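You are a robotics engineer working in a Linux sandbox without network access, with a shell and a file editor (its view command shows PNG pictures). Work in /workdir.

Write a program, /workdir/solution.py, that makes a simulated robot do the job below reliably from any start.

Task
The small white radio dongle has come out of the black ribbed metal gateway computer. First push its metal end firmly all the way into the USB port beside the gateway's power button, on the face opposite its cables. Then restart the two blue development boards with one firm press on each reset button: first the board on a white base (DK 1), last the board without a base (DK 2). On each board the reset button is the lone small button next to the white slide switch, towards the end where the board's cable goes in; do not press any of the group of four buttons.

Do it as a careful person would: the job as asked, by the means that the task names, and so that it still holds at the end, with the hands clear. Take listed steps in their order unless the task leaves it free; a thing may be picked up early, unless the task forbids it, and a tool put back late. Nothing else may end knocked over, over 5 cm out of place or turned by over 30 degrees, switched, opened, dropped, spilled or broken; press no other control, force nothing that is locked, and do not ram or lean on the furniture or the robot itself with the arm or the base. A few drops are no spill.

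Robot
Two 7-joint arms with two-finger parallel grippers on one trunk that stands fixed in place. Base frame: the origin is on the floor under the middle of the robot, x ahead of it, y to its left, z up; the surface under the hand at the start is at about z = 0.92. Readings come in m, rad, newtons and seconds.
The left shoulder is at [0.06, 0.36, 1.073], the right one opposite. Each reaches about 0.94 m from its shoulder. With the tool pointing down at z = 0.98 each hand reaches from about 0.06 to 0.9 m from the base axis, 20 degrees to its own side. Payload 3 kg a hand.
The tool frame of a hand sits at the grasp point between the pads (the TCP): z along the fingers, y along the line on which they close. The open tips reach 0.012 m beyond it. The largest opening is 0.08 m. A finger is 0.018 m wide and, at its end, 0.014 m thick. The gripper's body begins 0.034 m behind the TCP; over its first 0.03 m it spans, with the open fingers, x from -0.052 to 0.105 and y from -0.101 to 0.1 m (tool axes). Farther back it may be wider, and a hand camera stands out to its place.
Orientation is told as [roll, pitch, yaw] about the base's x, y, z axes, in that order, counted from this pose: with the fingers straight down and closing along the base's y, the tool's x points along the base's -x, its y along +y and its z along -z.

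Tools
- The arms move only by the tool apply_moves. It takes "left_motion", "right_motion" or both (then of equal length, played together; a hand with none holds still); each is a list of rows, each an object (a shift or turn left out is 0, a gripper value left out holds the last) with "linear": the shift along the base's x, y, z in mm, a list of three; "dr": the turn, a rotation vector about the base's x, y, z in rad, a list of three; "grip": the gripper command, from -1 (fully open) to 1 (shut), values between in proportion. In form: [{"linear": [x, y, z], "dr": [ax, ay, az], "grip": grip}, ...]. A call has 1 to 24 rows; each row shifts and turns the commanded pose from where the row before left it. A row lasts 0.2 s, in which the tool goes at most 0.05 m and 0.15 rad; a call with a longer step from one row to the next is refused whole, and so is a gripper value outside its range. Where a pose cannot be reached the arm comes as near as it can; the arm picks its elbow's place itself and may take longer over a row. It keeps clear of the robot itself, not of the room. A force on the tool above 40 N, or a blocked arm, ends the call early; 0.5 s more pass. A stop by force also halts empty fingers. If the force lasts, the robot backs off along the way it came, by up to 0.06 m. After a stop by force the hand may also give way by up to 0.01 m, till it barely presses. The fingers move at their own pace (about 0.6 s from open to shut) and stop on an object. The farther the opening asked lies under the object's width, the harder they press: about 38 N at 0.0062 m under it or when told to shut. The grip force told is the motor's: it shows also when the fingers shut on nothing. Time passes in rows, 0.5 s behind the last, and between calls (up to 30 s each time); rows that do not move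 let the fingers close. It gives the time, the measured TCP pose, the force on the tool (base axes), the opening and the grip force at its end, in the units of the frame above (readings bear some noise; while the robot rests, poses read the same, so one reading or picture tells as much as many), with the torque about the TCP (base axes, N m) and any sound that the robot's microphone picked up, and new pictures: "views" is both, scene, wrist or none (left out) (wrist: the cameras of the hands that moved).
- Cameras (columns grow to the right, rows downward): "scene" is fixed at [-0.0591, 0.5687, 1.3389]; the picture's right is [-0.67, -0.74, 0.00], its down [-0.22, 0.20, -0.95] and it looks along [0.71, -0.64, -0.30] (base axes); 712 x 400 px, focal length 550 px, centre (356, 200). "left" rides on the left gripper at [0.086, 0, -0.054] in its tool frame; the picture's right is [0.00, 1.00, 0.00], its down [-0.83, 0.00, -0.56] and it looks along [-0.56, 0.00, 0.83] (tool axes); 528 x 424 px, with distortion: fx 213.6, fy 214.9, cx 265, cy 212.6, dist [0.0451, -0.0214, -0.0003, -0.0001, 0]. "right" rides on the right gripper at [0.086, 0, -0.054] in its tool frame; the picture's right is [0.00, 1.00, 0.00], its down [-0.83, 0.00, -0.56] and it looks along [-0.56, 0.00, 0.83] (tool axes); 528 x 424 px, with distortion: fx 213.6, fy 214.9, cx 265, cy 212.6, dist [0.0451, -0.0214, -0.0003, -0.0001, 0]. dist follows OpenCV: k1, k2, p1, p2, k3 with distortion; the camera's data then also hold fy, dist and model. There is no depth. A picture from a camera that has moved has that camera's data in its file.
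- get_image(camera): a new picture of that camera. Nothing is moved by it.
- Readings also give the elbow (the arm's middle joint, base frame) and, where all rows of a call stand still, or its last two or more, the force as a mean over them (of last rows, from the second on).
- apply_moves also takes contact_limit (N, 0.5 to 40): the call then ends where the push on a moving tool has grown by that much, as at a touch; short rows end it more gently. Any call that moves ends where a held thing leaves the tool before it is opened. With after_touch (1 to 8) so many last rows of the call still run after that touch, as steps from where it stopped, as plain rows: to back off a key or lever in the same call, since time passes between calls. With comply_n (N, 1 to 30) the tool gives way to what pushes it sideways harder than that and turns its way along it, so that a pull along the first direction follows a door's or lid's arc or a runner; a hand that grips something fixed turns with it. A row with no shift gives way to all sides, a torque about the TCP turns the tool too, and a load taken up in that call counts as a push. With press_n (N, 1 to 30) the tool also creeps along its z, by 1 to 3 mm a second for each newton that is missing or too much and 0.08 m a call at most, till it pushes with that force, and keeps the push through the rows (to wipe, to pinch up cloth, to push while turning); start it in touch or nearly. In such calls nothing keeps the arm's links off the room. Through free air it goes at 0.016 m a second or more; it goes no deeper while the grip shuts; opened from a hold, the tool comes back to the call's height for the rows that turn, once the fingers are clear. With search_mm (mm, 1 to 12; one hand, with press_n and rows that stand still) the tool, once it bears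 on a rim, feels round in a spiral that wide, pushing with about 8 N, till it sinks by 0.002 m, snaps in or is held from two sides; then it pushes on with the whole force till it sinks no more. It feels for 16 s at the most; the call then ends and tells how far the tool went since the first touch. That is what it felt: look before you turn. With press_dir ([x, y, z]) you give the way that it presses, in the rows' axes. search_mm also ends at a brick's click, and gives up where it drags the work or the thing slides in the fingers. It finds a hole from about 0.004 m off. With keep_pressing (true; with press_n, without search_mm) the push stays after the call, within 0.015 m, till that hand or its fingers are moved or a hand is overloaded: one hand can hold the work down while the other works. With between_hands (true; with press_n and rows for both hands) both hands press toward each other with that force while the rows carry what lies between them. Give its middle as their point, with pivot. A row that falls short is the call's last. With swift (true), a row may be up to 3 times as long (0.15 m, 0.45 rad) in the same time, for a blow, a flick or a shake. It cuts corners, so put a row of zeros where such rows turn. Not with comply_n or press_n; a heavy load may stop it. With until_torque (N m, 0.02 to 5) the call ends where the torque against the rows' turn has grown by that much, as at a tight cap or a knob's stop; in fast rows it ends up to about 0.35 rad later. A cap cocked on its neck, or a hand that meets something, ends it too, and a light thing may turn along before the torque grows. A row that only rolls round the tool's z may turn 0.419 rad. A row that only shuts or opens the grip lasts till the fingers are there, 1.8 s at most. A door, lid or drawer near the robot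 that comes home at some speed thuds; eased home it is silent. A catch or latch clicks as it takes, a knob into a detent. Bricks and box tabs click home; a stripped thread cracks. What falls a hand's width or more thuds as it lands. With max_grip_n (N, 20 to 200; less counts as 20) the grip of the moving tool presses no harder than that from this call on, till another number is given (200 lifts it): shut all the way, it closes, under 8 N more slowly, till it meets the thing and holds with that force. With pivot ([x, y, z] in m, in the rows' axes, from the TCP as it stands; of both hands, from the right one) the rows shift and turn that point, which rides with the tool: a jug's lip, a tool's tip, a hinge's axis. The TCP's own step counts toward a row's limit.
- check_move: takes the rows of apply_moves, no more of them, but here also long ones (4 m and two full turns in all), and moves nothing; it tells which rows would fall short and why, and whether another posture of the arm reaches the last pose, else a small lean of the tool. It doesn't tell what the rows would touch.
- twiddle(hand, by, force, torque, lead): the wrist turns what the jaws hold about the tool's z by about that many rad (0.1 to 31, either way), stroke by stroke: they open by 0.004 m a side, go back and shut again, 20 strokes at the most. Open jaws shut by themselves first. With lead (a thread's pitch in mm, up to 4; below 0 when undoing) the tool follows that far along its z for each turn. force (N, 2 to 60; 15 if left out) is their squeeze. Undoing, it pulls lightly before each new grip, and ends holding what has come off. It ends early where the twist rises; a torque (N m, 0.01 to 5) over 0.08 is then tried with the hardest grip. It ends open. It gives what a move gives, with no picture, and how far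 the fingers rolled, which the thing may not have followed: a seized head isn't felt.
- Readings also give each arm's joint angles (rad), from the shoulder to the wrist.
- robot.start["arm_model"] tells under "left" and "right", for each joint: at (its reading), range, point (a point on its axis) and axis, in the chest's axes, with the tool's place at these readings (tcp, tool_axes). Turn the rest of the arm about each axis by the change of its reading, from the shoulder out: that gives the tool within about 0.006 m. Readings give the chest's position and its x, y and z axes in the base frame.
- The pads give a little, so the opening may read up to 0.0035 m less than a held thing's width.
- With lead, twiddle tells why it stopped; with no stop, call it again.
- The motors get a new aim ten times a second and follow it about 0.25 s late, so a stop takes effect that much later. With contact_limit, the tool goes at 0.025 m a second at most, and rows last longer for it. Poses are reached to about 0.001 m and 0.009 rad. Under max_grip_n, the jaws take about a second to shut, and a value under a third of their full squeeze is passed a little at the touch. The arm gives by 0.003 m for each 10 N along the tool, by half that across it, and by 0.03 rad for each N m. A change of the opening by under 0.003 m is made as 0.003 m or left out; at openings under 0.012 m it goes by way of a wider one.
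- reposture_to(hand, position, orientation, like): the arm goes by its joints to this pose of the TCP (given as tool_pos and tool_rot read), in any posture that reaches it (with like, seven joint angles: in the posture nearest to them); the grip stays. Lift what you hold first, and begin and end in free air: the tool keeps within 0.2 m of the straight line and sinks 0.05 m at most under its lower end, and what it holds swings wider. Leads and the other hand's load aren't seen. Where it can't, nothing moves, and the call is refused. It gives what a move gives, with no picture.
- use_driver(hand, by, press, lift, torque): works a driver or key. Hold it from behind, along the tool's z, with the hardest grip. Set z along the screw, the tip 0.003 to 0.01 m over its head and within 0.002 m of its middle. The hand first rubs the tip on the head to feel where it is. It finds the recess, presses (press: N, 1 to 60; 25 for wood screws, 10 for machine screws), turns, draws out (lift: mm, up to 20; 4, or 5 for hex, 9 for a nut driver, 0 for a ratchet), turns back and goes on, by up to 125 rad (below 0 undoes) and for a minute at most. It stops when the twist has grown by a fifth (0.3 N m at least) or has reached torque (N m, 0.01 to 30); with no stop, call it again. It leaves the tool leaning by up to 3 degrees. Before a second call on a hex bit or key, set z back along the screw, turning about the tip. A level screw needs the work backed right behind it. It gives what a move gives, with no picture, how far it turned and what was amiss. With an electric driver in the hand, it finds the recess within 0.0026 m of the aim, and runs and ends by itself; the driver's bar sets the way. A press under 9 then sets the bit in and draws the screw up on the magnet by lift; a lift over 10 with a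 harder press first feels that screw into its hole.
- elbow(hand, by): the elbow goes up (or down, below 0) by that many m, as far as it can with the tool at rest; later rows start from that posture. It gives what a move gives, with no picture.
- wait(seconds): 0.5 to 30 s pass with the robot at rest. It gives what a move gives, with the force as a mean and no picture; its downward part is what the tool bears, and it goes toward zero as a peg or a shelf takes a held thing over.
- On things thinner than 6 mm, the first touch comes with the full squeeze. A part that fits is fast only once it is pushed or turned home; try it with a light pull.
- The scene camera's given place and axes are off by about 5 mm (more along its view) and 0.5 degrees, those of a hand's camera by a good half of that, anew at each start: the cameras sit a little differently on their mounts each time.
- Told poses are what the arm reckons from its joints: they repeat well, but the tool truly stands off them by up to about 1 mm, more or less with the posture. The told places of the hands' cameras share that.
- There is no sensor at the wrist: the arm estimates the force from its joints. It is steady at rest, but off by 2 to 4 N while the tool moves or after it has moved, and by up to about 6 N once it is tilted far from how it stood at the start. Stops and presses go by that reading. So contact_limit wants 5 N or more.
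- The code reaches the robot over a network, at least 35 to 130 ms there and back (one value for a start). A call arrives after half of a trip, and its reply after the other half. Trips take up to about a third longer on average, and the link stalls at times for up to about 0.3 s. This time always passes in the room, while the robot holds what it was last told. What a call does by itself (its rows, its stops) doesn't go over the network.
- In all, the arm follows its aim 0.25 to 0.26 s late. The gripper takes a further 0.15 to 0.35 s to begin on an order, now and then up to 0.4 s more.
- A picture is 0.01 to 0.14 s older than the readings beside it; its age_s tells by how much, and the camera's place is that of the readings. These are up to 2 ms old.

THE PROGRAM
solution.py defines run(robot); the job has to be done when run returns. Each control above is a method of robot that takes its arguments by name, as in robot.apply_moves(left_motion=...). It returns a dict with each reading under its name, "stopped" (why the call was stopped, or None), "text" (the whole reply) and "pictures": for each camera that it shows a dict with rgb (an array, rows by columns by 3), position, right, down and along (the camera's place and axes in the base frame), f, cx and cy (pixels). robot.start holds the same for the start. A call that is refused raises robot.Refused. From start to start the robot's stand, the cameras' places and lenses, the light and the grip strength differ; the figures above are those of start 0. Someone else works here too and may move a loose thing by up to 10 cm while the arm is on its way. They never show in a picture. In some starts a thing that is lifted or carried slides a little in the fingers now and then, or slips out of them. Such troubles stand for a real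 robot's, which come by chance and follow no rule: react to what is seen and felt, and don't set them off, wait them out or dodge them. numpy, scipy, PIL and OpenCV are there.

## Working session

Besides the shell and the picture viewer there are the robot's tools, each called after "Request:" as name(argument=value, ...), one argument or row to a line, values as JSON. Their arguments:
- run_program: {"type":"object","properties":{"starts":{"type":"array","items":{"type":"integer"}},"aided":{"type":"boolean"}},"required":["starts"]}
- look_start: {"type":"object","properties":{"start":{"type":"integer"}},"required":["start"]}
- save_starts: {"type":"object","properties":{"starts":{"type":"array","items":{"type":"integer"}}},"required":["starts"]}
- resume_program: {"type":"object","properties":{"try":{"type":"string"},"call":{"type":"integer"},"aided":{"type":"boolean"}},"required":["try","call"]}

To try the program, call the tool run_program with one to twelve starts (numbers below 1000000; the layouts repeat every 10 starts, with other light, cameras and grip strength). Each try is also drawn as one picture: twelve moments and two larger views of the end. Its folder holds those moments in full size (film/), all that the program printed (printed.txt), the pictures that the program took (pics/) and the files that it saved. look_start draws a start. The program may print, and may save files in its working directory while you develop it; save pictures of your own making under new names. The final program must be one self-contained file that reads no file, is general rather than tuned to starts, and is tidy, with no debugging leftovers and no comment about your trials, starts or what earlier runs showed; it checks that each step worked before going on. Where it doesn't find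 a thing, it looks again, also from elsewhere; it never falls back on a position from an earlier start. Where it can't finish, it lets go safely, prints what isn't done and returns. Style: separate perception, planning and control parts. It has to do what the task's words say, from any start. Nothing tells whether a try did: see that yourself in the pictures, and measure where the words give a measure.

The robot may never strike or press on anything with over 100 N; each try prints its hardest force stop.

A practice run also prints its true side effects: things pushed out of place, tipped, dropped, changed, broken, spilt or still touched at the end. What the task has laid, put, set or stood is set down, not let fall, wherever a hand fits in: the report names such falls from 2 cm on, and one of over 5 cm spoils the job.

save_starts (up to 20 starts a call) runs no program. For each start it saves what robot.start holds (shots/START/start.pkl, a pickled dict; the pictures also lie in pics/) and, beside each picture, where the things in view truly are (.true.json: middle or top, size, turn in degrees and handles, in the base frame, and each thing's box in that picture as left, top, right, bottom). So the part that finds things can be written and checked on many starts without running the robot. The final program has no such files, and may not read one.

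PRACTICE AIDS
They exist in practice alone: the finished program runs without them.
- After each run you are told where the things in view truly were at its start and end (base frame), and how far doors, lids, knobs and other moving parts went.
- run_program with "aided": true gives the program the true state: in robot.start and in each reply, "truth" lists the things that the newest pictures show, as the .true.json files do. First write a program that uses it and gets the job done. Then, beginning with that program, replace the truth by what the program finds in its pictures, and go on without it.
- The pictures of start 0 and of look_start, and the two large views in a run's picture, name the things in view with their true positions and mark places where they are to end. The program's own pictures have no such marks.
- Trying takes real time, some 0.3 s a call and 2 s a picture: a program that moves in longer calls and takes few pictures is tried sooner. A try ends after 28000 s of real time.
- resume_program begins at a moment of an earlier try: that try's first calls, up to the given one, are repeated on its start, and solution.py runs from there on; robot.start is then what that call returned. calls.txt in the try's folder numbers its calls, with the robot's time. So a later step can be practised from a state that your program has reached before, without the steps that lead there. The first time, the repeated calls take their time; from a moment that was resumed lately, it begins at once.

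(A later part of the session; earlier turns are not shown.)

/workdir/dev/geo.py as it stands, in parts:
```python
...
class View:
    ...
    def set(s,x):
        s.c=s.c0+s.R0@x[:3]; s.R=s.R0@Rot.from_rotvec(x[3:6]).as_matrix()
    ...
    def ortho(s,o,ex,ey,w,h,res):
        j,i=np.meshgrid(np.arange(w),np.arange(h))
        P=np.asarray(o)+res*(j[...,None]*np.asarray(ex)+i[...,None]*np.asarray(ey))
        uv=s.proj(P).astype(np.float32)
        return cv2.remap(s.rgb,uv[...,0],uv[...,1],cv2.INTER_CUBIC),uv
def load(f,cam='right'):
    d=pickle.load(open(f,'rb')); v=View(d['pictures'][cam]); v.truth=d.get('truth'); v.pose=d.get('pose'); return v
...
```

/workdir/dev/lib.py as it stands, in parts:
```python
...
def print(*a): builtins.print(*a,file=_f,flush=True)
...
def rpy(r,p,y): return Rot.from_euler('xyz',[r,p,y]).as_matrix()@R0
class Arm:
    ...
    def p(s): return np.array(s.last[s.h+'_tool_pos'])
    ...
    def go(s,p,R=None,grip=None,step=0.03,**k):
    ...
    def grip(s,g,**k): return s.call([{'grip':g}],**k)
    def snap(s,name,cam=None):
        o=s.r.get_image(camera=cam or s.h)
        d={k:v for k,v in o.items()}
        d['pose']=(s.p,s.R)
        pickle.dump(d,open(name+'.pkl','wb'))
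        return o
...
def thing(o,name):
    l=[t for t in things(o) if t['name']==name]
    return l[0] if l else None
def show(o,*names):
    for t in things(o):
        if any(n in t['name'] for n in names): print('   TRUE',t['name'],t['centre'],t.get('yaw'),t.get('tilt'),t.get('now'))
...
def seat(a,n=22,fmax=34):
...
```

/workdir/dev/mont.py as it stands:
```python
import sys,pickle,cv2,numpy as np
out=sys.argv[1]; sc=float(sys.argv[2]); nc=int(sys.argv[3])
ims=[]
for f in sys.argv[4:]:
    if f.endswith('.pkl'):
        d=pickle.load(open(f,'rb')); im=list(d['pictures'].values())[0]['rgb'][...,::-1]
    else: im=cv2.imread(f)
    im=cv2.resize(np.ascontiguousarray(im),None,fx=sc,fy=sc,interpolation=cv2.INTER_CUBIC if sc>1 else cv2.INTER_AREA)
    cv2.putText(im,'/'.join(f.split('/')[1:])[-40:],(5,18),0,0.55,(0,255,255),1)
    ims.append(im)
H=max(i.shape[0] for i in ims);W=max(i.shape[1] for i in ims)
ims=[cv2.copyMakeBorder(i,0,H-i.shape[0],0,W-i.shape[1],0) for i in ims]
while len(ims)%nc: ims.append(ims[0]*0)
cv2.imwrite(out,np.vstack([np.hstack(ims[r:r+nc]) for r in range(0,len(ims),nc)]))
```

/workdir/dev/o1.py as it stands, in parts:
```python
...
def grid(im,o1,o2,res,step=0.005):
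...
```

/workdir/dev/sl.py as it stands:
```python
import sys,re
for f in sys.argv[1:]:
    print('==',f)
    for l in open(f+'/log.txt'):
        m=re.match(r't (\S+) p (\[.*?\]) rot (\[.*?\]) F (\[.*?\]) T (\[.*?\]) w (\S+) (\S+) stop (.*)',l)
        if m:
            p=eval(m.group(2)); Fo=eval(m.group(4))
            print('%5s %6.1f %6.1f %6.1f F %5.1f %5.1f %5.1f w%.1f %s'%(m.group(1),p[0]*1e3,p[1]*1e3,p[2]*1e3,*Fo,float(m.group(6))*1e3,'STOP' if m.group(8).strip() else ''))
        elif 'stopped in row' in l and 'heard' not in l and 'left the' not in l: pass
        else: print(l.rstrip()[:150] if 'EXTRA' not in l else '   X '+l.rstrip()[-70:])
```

```bash
cd /workdir; d=$(ls -d runs/015*); python3 dev/sl.py $d; python3 dev/mont.py v1.png 0.9 4 $d/f[0-7].pkl
```

```text
== runs/015_start3
 13.9  603.6   -6.3  983.1 F  -0.4  -0.3   0.0 w80.0 
 15.5  466.1    4.5  964.7 F  -0.9   0.0   0.3 w80.0 
 16.5  465.7    4.5  964.3 F  -0.6  -0.1   0.1 w80.0 
 17.6  415.9    4.3  954.3 F  -0.6  -0.5   0.4 w80.0 
 18.6  416.2    4.4  954.3 F  -0.9  -0.6   0.3 w80.0 
 21.5  416.0   34.1  954.1 F  -1.1  -0.7   0.3 w80.0 
 22.5  415.8   34.2  954.2 F  -1.1  -0.6   0.3 w80.0 
 26.0  385.5   15.0  959.3 F  -0.8  -0.5  -0.1 w80.0 
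 27.0  385.6   15.1  959.4 F  -0.8  -0.4  -0.1 w80.0 
 28.4  410.5    6.0  964.5 F  -0.9  -0.3   0.8 w40.0 
 29.4  410.4    6.0  934.0 F  -0.4  -0.6  -0.3 w40.0 
 30.6  410.5    5.9  933.9 F  -0.6  -0.7  -0.6 w0.0 
 31.4  410.3    5.9  945.2 F  -0.9  -0.9  -0.4 w0.0 
   TRUE radio dongle [0.602, -0.014, 0.932] -81.0 65 None
 34.5  410.2    6.0  945.2 F  -0.8  -0.3  -0.1 w0.0 
 37.8  410.5    6.3  945.2 F  -0.3  -0.5  -0.7 w0.0 
   TRUE radio dongle [0.602, -0.014, 0.932] -81.0 65 None
 38.7  410.7    5.9  961.9 F  -1.1   0.3  -0.6 w0.0 
 40.7  608.6  -17.8  961.7 F  -0.7  -0.4  -0.4 w0.0 
 41.5  636.2  -18.4  955.1 F  -0.8  -0.1   0.3 w0.0 
 42.7  636.9   -6.3  954.4 F  -0.8  -0.6   0.5 w0.0 
   TRUE radio dongle [0.602, -0.014, 0.932] -81.0 65 None
```

View /workdir/v1.png

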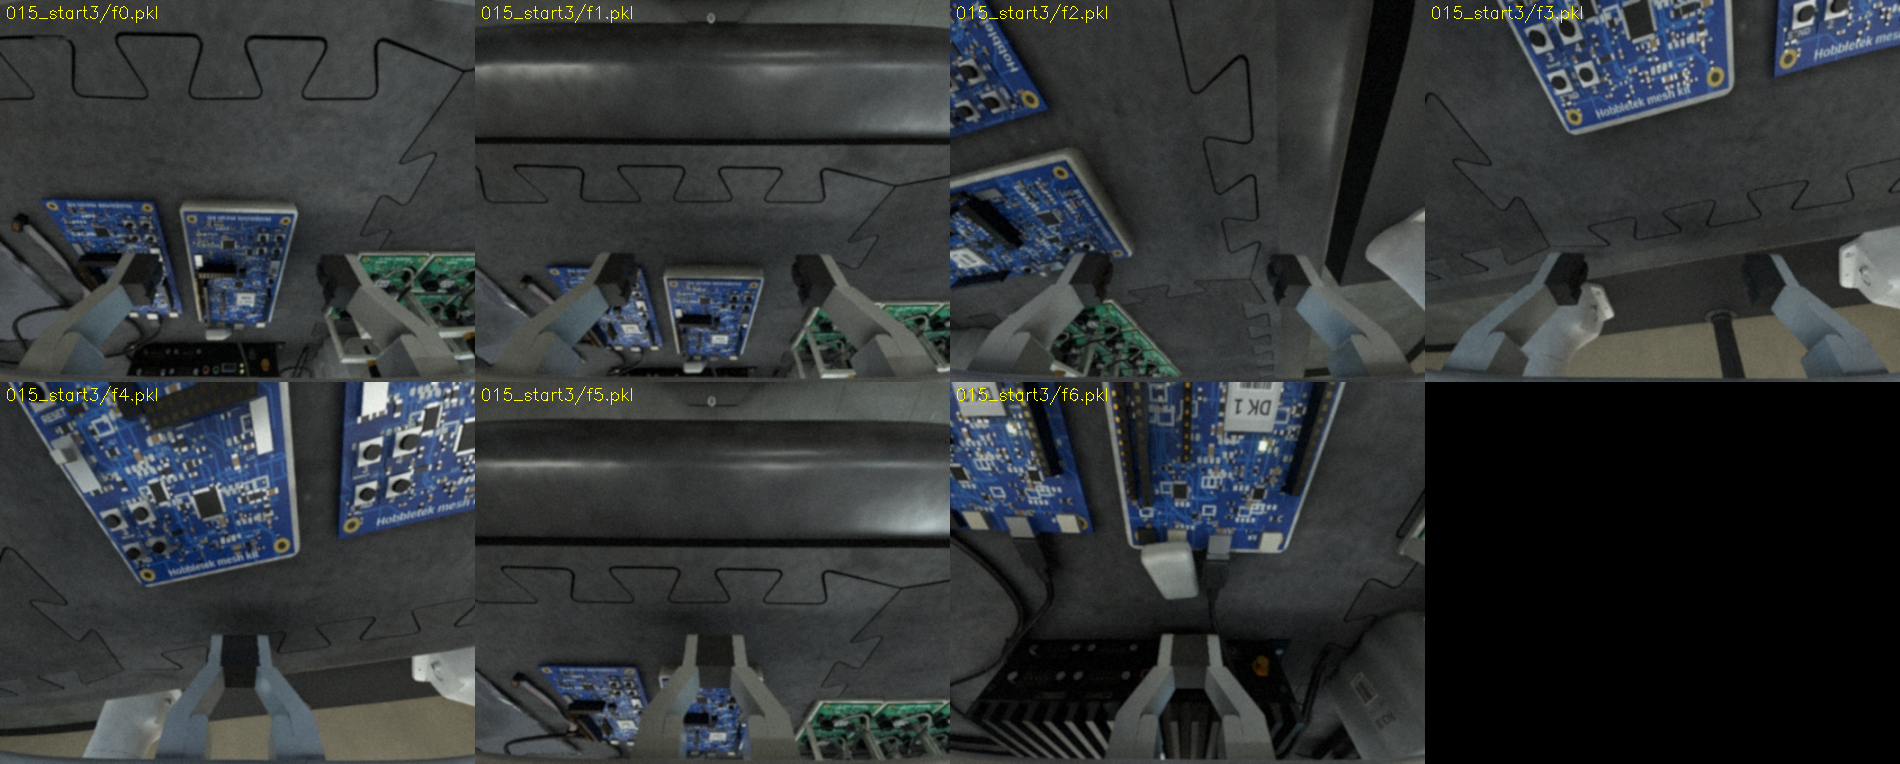

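```bash
cd /workdir; cat dev/lib.py > solution.py; cat >> solution.py <<'E'
def run(robot):
    a=Arm(robot,'right'); o=np.zeros(3)
    def where(n):
        s=a.snap(n); d=thing(s,'radio dongle'); print('   D',d); return np.array(d['centre'])
    a.go([0.47,-0.05,1.2]); a.go([0.44,0.05,1.0],rpy(0,0,np.pi/2)); c=where('f0')
    R=rpy(0,-0.45,np.pi/2); a.go(c+[0,0,0.04],R,grip=-0.6); a.go(c+[0,0,0.0115]-[0,0.003,0]); a.grip(1)
    a.go(a.cp+[0,0,0.012]); a.go(a.cp,rpy(0,0.8,np.pi/2)); where('f1')
    a.go(a.cp+[0,0,-0.02],contact_limit=5,step=0.002); a.grip(-0.6); a.go(a.cp+[0,0,0.03]); a.go(a.cp,rpy(0,0,np.pi/2)); c=where('f2')
    R=rpy(0,-0.3,np.pi/2); a.go(c+[0,0,0.04],R); a.go(c+[0,0,0.006]); a.grip(1)
    a.go(a.cp+[0,0,0.012]); a.go(a.cp,rpy(0,0.7,np.pi/2)); where('f3')
    a.go(a.cp+[0,0,-0.03],contact_limit=5,step=0.002); a.grip(-0.6); a.go(a.cp+[0,0,0.03]); a.go(a.cp,rpy(0,0,0)); c=where('f4')
    a.go(c+[0.05,0,0.04]); where('f5')
    a.go(c+[0.006,0,0.04],grip=0); a.go(c+[0.006,0,0.009]); a.grip(1); gz=a.p[2]
    home=o+[0.711-0.013,0.0435,0.9445+gz-0.9245]
    a.go([a.cp[0],a.cp[1],0.961]); a.go(home+[-0.04,-0.012,0.007]); a.go(home+[-0.012,-0.012,0.0]); a.go(home+[-0.012,0,0.0],step=0.004)
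    show(a.snap('f6'),'dongle')
    if a.last['right_gripper_width']<0.01: return
    seat(a); show(a.snap('f7'),'dongle','gateway c')
    a.go(a.p+[0,0,0.001]);a.grip(0.3); a.go(a.cp+[-0.01,-0.003,0.05]); show(a.snap('f8'),'dongle','gateway c')
E
```

```text
(no output)
```

Request:
run_program(
  starts=[0],
  aided=true,
)

```text
start 0: the program ran to its end; ended at 57 s after 47 calls; force stops 0; side effects: none; picture: runs/016_start0/film.png
truly, at the start (base frame, m): radio dongle middle [0.431, 0.05, 0.924], turned -90.0 degrees; gateway front port middle [0.712, 0.044, 0.944], turned -90.0 degrees; antenna middle [0.593, 0.27, 1.052], turned -90.0 degrees; antenna middle [0.593, 0.321, 1.052], turned -90.0 degrees; antenna middle [0.592, 0.218, 1.053], turned -90.0 degrees; antenna middle [0.643, 0.269, 1.052], turned -90.0 degrees; antenna middle [0.644, 0.321, 1.053], turned -90.0 degrees; pack 02 battery plug middle [0.572, 0.428, 1.032], turned -179.0 degrees; antenna middle [0.592, 0.167, 1.052], turned -90.0 degrees; antenna middle [0.643, 0.218, 1.052], turned -90.0 degrees; battery lead middle [0.564, 0.418, 0.997]; antenna middle [0.642, 0.166, 1.053], turned -90.0 degrees; laptop lid middle [0.736, -0.425, 1.07], turned to 113.5 degrees (shut 0.0, open 135.0); laptop escape key middle [0.636, -0.255, 0.948], slid to -0.0 (shut 0.0, open 0.002); sensor node middle [0.573, 0.27, 0.94], turned -90.0 degrees; sensor node middle [0.574, 0.321, 0.94], turned -90.0 degrees
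truly, at the end (base frame, m): radio dongle middle [0.694, 0.045, 0.944], turned 89.0 degrees; gateway front port middle [0.715, 0.045, 0.944], turned -91.0 degrees; gateway power button middle [0.714, 0.071, 0.932], slid to -0.0 (shut 0.0, open 0.002); board plug middle [0.656, 0.065, 0.932], turned 93.0 degrees; gateway computer middle [0.771, 0.016, 0.943], turned -91.0 degrees; board cable middle [0.779, 0.085, 0.954]; board plug middle [0.648, -0.028, 0.925], turned 89.0 degrees; antenna middle [0.642, 0.166, 1.053], turned -90.0 degrees; development board middle [0.574, 0.057, 0.929], turned -87.0 degrees; battery pack middle [0.732, 0.185, 0.949], turned -90.0 degrees; sensor node middle [0.623, 0.166, 0.94], turned -90.0 degrees; development board middle [0.568, -0.03, 0.926], turned -91.0 degrees; antenna middle [0.592, 0.167, 1.052], turned -90.0 degrees; ribbon cable connector middle [0.614, -0.082, 0.923], turned -65.0 degrees; battery lead middle [0.673, 0.213, 0.964]; antenna middle [0.593, 0.27, 1.052], turned -90.0 degrees
truly, parts that move: laptop lid turns from 0 (shut) to 135 (open) degrees: 113.5 at the start, 113.5 to 113.5 on the way, 113.5 at the end; laptop escape key slides from 0 (shut) to 2 (open) mm: -0 at the start, -0 to -0 on the way, -0 at the end; left board reset button slides from 0 (shut) to 1 (open) mm: -0 at the start, -0 to -0 on the way, -0 at the end; right board reset button slides from 0 (shut) to 1 (open) mm: -0 at the start, -0 to -0 on the way, -0 at the end; left board second button slides from 0 (shut) to 1 (open) mm: -0 at the start, -0 to -0 on the way, -0 at the end; left board send button slides from 0 (shut) to 1 (open) mm: -0 at the start, -0 to -0 on the way, -0 at the end; left board fourth button slides from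 0 (shut) to 1 (open) mm: -0 at the start, -0 to -0 on the way, -0 at the end; left board third button slides from 0 (shut) to 1 (open) mm: -0 at the start, -0 to -0 on the way, -0 at the end
```

```bash
cd /workdir; d=$(ls -d runs/016*); python3 dev/sl.py $d; python3 dev/mont.py v1.png 0.9 4 $d/f[0-7].pkl
```

```text
== runs/016_start0
  2.4  470.3  -49.3 1199.6 F   0.3   0.6   0.1 w79.9 
  5.7  441.0   50.2  999.1 F  -0.2  -0.1   1.0 w79.9 
   D {'name': 'radio dongle', 'centre': [0.431, 0.05, 0.924], 'size': [0.019, 0.009, 0.038], 'yaw': -90.0, 'tilt': 90, 'foot_top_z': [0.92, 0.929]}
  7.2  432.0   49.6  964.1 F   1.1   1.7   0.8 w64.0 
  7.9  431.6   46.6  935.4 F   0.3   0.5  -0.6 w64.0 
  9.6  431.7   46.6  935.1 F  -0.3   0.4  -0.4 w37.0 
 10.4  431.7   46.7  947.5 F   1.6   0.5  -0.5 w37.0 
 13.3  432.0   47.2  947.8 F  -0.6  -2.4   0.1 w37.0 
   D {'name': 'radio dongle', 'centre': [0.432, 0.038, 0.941], 'size': [0.019, 0.009, 0.038], 'yaw': -91.0, 'tilt': 90, 'foot_top_z': [0.93, 0.951]}
 15.5  431.8   47.2  937.2 F  -0.4  -1.9   1.7 w37.0 STOP
 16.7  431.8   47.2  937.2 F  -0.6  -2.2   1.3 w64.0 
 17.7  431.8   47.0  967.7 F   1.2  -1.2  -1.1 w64.0 
 19.6  432.0   47.1  967.7 F  -0.1   1.2  -1.2 w64.0 
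   D {'name': 'radio dongle', 'centre': [0.432, 0.042, 0.929], 'size': [0.019, 0.009, 0.038], 'yaw': 168.0, 'tilt': 90, 'foot_top_z': [0.92, 0.939]}
 20.9  432.7   41.9  968.9 F   1.3   1.2  -1.0 w64.0 
 21.8  432.5   41.8  935.1 F   0.9   0.4   0.7 w64.0 
 23.6  432.6   41.7  935.2 F   1.2   0.8   0.7 w37.3 
 24.3  432.3   41.8  947.2 F   1.0   1.4  -0.6 w37.3 
 26.7  432.7   41.6  947.2 F  -0.9   0.0   0.2 w37.3 
   D {'name': 'radio dongle', 'centre': [0.432, 0.038, 0.944], 'size': [0.019, 0.009, 0.038], 'yaw': 90.0, 'tilt': 90, 'foot_top_z': [0.935, 0.953]}
 29.0  432.2   41.7  935.4 F  -1.2  -0.6   2.8 w37.3 STOP
 30.3  432.2   41.7  935.4 F  -1.0  -0.7   2.3 w64.3 
 31.3  432.0   41.5  965.1 F   0.1  -1.5   0.7 w64.3 
 34.9  432.5   42.1  965.1 F  -0.5   0.8   0.4 w64.3 
   D {'name': 'radio dongle', 'centre': [0.432, 0.041, 0.924], 'size': [0.019, 0.009, 0.038], 'yaw': 90.0, 'tilt': 90, 'foot_top_z': [0.92, 0.929]}
 35.9  482.0   41.2  963.6 F   0.5   0.2   0.6 w64.3 
   D {'name': 'radio dongle', 'centre': [0.432, 0.041, 0.924], 'size': [0.019, 0.009, 0.038], 'yaw': 90.0, 'tilt': 90, 'foot_top_z': [0.92, 0.929]}
 37.0  438.2   40.9  963.9 F   0.5  -0.1  -0.9 w40.2 
 37.9  438.2   41.1  933.3 F   0.1   0.7  -0.1 w40.2 
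 39.1  438.2   41.1  933.2 F   0.2   0.7  -0.2 w18.1 
 39.9  438.2   40.7  960.5 F   1.3   1.4  -0.9 w18.1 
 42.0  657.5   31.9  960.4 F  -0.3   0.0  -0.7 w18.1 
 42.8  685.5   32.1  954.0 F  -0.6  -0.6  -0.7 w18.1 
 44.0  685.8   44.1  953.3 F   0.8  -1.9   0.2 w18.1 
   TRUE radio dongle [0.68, 0.044, 0.945] 90.0 90 None
 46.2  696.8   43.9  952.7 F  -1.3  -0.4   1.8 w18.1 STOP
 47.3  696.9   44.1  952.8 F  -6.2  -0.8   1.5 w18.1 
 48.7  697.0   44.1  952.3 F -11.8  -3.3   5.1 w18.1 
 50.1  697.7   44.4  951.8 F -14.5  -4.0   8.5 w18.1 
 51.5  698.6   44.8  951.5 F -16.7  -5.4  12.7 w18.1 
 52.8  699.1   44.9  951.2 F -19.7  -6.4  16.0 w18.1 
 54.3  700.1   45.4  951.2 F -23.8  -8.9  21.1 w18.1 
   X    EXTRA ['heard: snap']
   TRUE radio dongle [0.694, 0.046, 0.943] 90.0 90 None
   TRUE gateway computer [0.771, 0.016, 0.943] -91.0 0 None
 55.1  700.8   44.8  952.6 F   1.6  -1.0  -0.1 w18.1 
 56.3  700.0   45.5  952.7 F   0.7  -0.8  -0.9 w28.1 
 57.4  690.0   42.0 1002.1 F  -0.4   0.6  -0.7 w28.1 
   TRUE radio dongle [0.694, 0.045, 0.944] 89.0 90 None
   TRUE gateway computer [0.771, 0.016, 0.943] -91.0 0 None
```

View /workdir/v1.png

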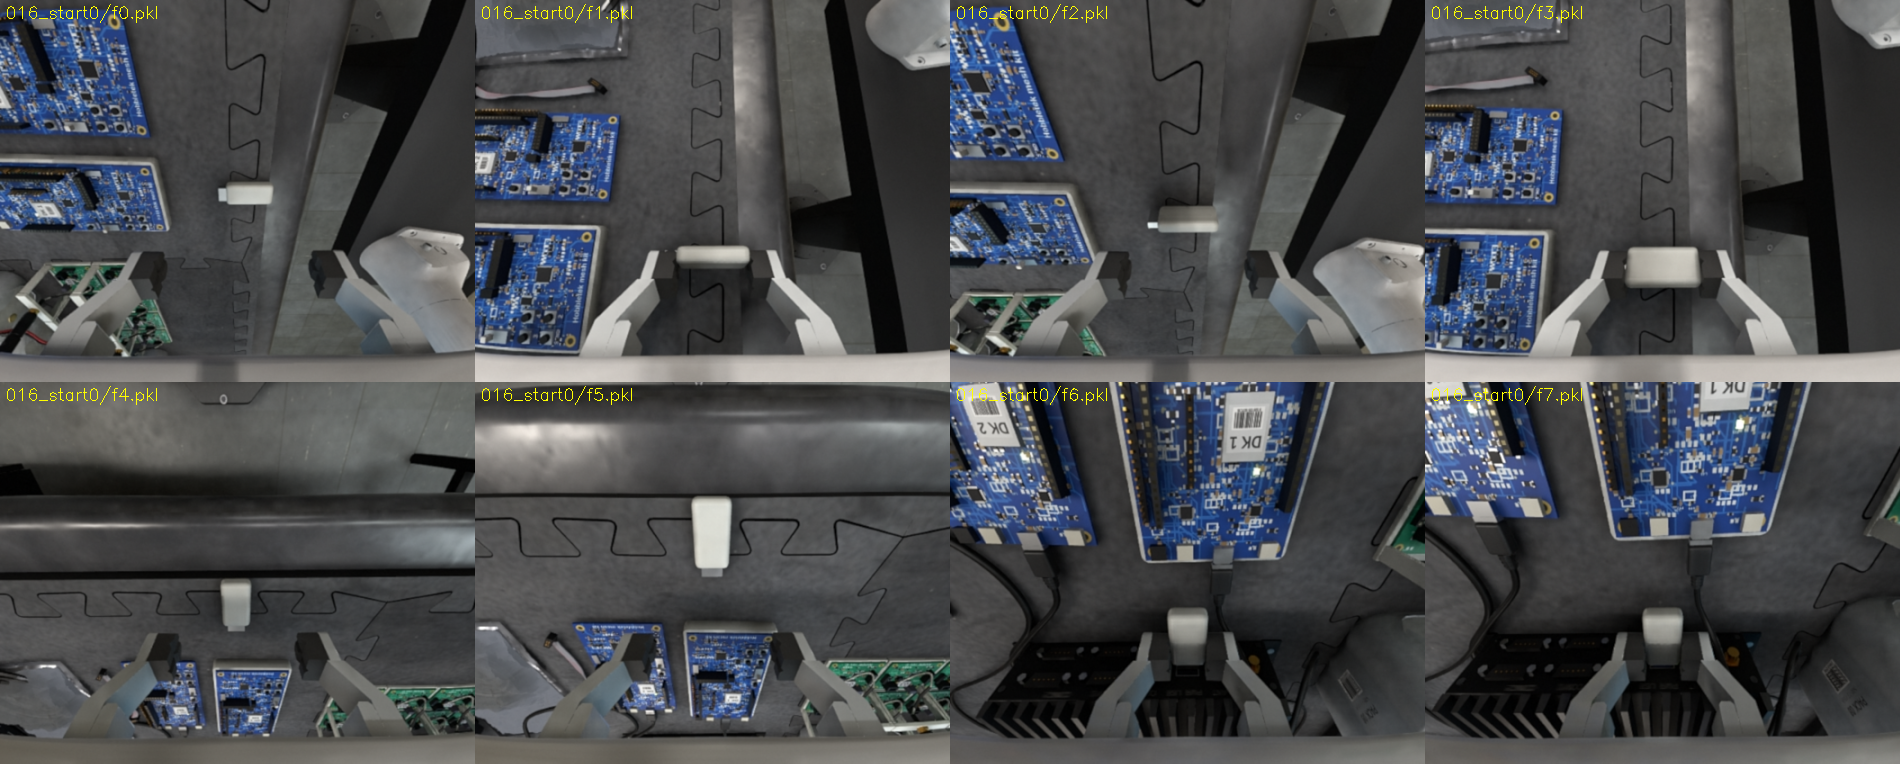

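```bash
cd /workdir; python3 dev/sl.py runs/011_start2 | tail -22 | grep -v TRUE | cut -c1-60; python3 - <<'E'
import sys; sys.path.insert(0,'dev')
from geo import *; from o1 import *
fs=sorted(glob.glob('runs/003_start0/b*.pkl')); c=np.load('dev/corr0.npy')
V=[load(f) for f in fs]; [v.set(c) for v in V]
seen={}
for v in V:
    T=v.truth; T=T['things'] if isinstance(T,dict) else T
    for t in T:
        if 'board' in t['name'] or 'gateway' in t['name']: seen[(t['name'],tuple(t['centre']))]=t
for t in seen.values(): print({k:t[k] for k in t if k in('name','centre','size','yaw','foot_top_z')})
r=0.00016; y=np.radians(-1.3); ex=np.array([np.cos(y),np.sin(y),0]); ey=np.array([-np.sin(y),np.cos(y),0])
rows=[]
for ids,cen,z in (((5,6),np.array([0.568,-0.030,0]),0.9245),((5,1),np.array([0.568,-0.030,0]),0.933),((17,3),np.array([0.572,0.052,0]),0.9315)):
    rows.append(np.hstack([grid(gam(V[i].ortho(cen+[0,0,z]-0.075*ex+0.04*ey,ex,-ey,940,500,r)[0],0.8),(-0.075,1),(0.04,-1),r) for i in ids]))
cv2.imwrite('v1.png',np.vstack(rows)[...,::-1])
E
```

```text
 25.8  469.1  -22.4  945.8 F  -2.8  -2.9  11.4 w79.6 
 27.0  469.2  -21.1  945.2 F  -4.5  -2.3  14.7 w79.6 
 28.1  469.4  -21.6  974.4 F   0.1  -0.4  -0.8 w80.1 
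 29.3  465.8 -104.4  969.2 F  -0.5   1.5   0.7 w80.1 
 30.0  465.6 -104.3  945.7 F  -0.3   0.4   0.8 w80.1 
 31.0  465.7 -104.2  945.7 F  -0.1   0.4   0.6 w80.1 
 32.8  465.8 -104.1  940.2 F  -1.0   0.8   3.2 w79.9 STOP
   X manded pose now lies on the row's line, as far along as
 33.9  465.8 -103.9  939.6 F  -1.5  -0.5   4.6 w79.9 
   X    EXTRA ['heard: click']
 35.2  465.9 -103.9  939.3 F  -2.7  -1.2   7.6 w79.7 
 36.5  466.0 -103.8  939.1 F  -3.6  -1.7  10.2 w79.6 
 37.7  466.0 -103.7  938.9 F  -4.4  -2.2  12.4 w79.6 
 38.8  465.5 -103.9  968.0 F   0.0  -0.1  -1.2 w80.1 
 40.0  469.6 -100.6 1049.3 F  -0.8  -0.5   0.1 w80.1 
{'name': 'gateway front port', 'centre': [0.712, 0.044, 0.944], 'size': [0.014, 0.006, 0.002], 'yaw': -90.0, 'foot_top_z': [0.941, 0.947]}
{'name': 'development board', 'centre': [0.568, -0.03, 0.926], 'size': [0.064, 0.136, 0.011], 'yaw': -91.0, 'foot_top_z': [0.92, 0.931]}
{'name': 'development board', 'centre': [0.572, 0.052, 0.929], 'size': [0.068, 0.141, 0.018], 'yaw': -91.0, 'foot_top_z': [0.92, 0.938]}
{'name': 'board plug', 'centre': [0.648, -0.028, 0.925], 'size': [0.01, 0.006, 0.022], 'yaw': 89.0, 'foot_top_z': [0.922, 0.929]}
{'name': 'board plug', 'centre': [0.654, 0.054, 0.932], 'size': [0.01, 0.006, 0.022], 'yaw': 89.0, 'foot_top_z': [0.929, 0.936]}
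{'name': 'left board reset button', 'centre': [0.565, 0.078, 0.934]}
{'name': 'right board reset button', 'centre': [0.561, -0.004, 0.927]}
{'name': 'right board switch', 'centre': [0.547, -0.003, 0.929]}
{'name': 'right board third button', 'centre': [0.529, -0.003, 0.927]}
{'name': 'right board fourth button', 'centre': [0.528, -0.013, 0.927]}
{'name': 'right board send button', 'centre': [0.517, -0.003, 0.927]}
{'name': 'left board switch', 'centre': [0.551, 0.079, 0.936]}
{'name': 'right board second button', 'centre': [0.516, -0.013, 0.927]}
{'name': 'left board fourth button', 'centre': [0.532, 0.069, 0.934]}
{'name': 'left board second button', 'centre': [0.52, 0.069, 0.934]}
{'name': 'left board third button', 'centre': [0.533, 0.079, 0.934]}
{'name': 'left board send button', 'centre': [0.521, 0.079, 0.934]}
{'name': 'gateway power button', 'centre': [0.711, 0.07, 0.932]}
{'name': 'gateway computer', 'centre': [0.768, 0.016, 0.943], 'size': [0.191, 0.13, 0.047], 'yaw': -90.0, 'foot_top_z': [0.92, 0.967]}
{'name': 'board cable', 'centre': [0.776, 0.081, 0.954]}
```

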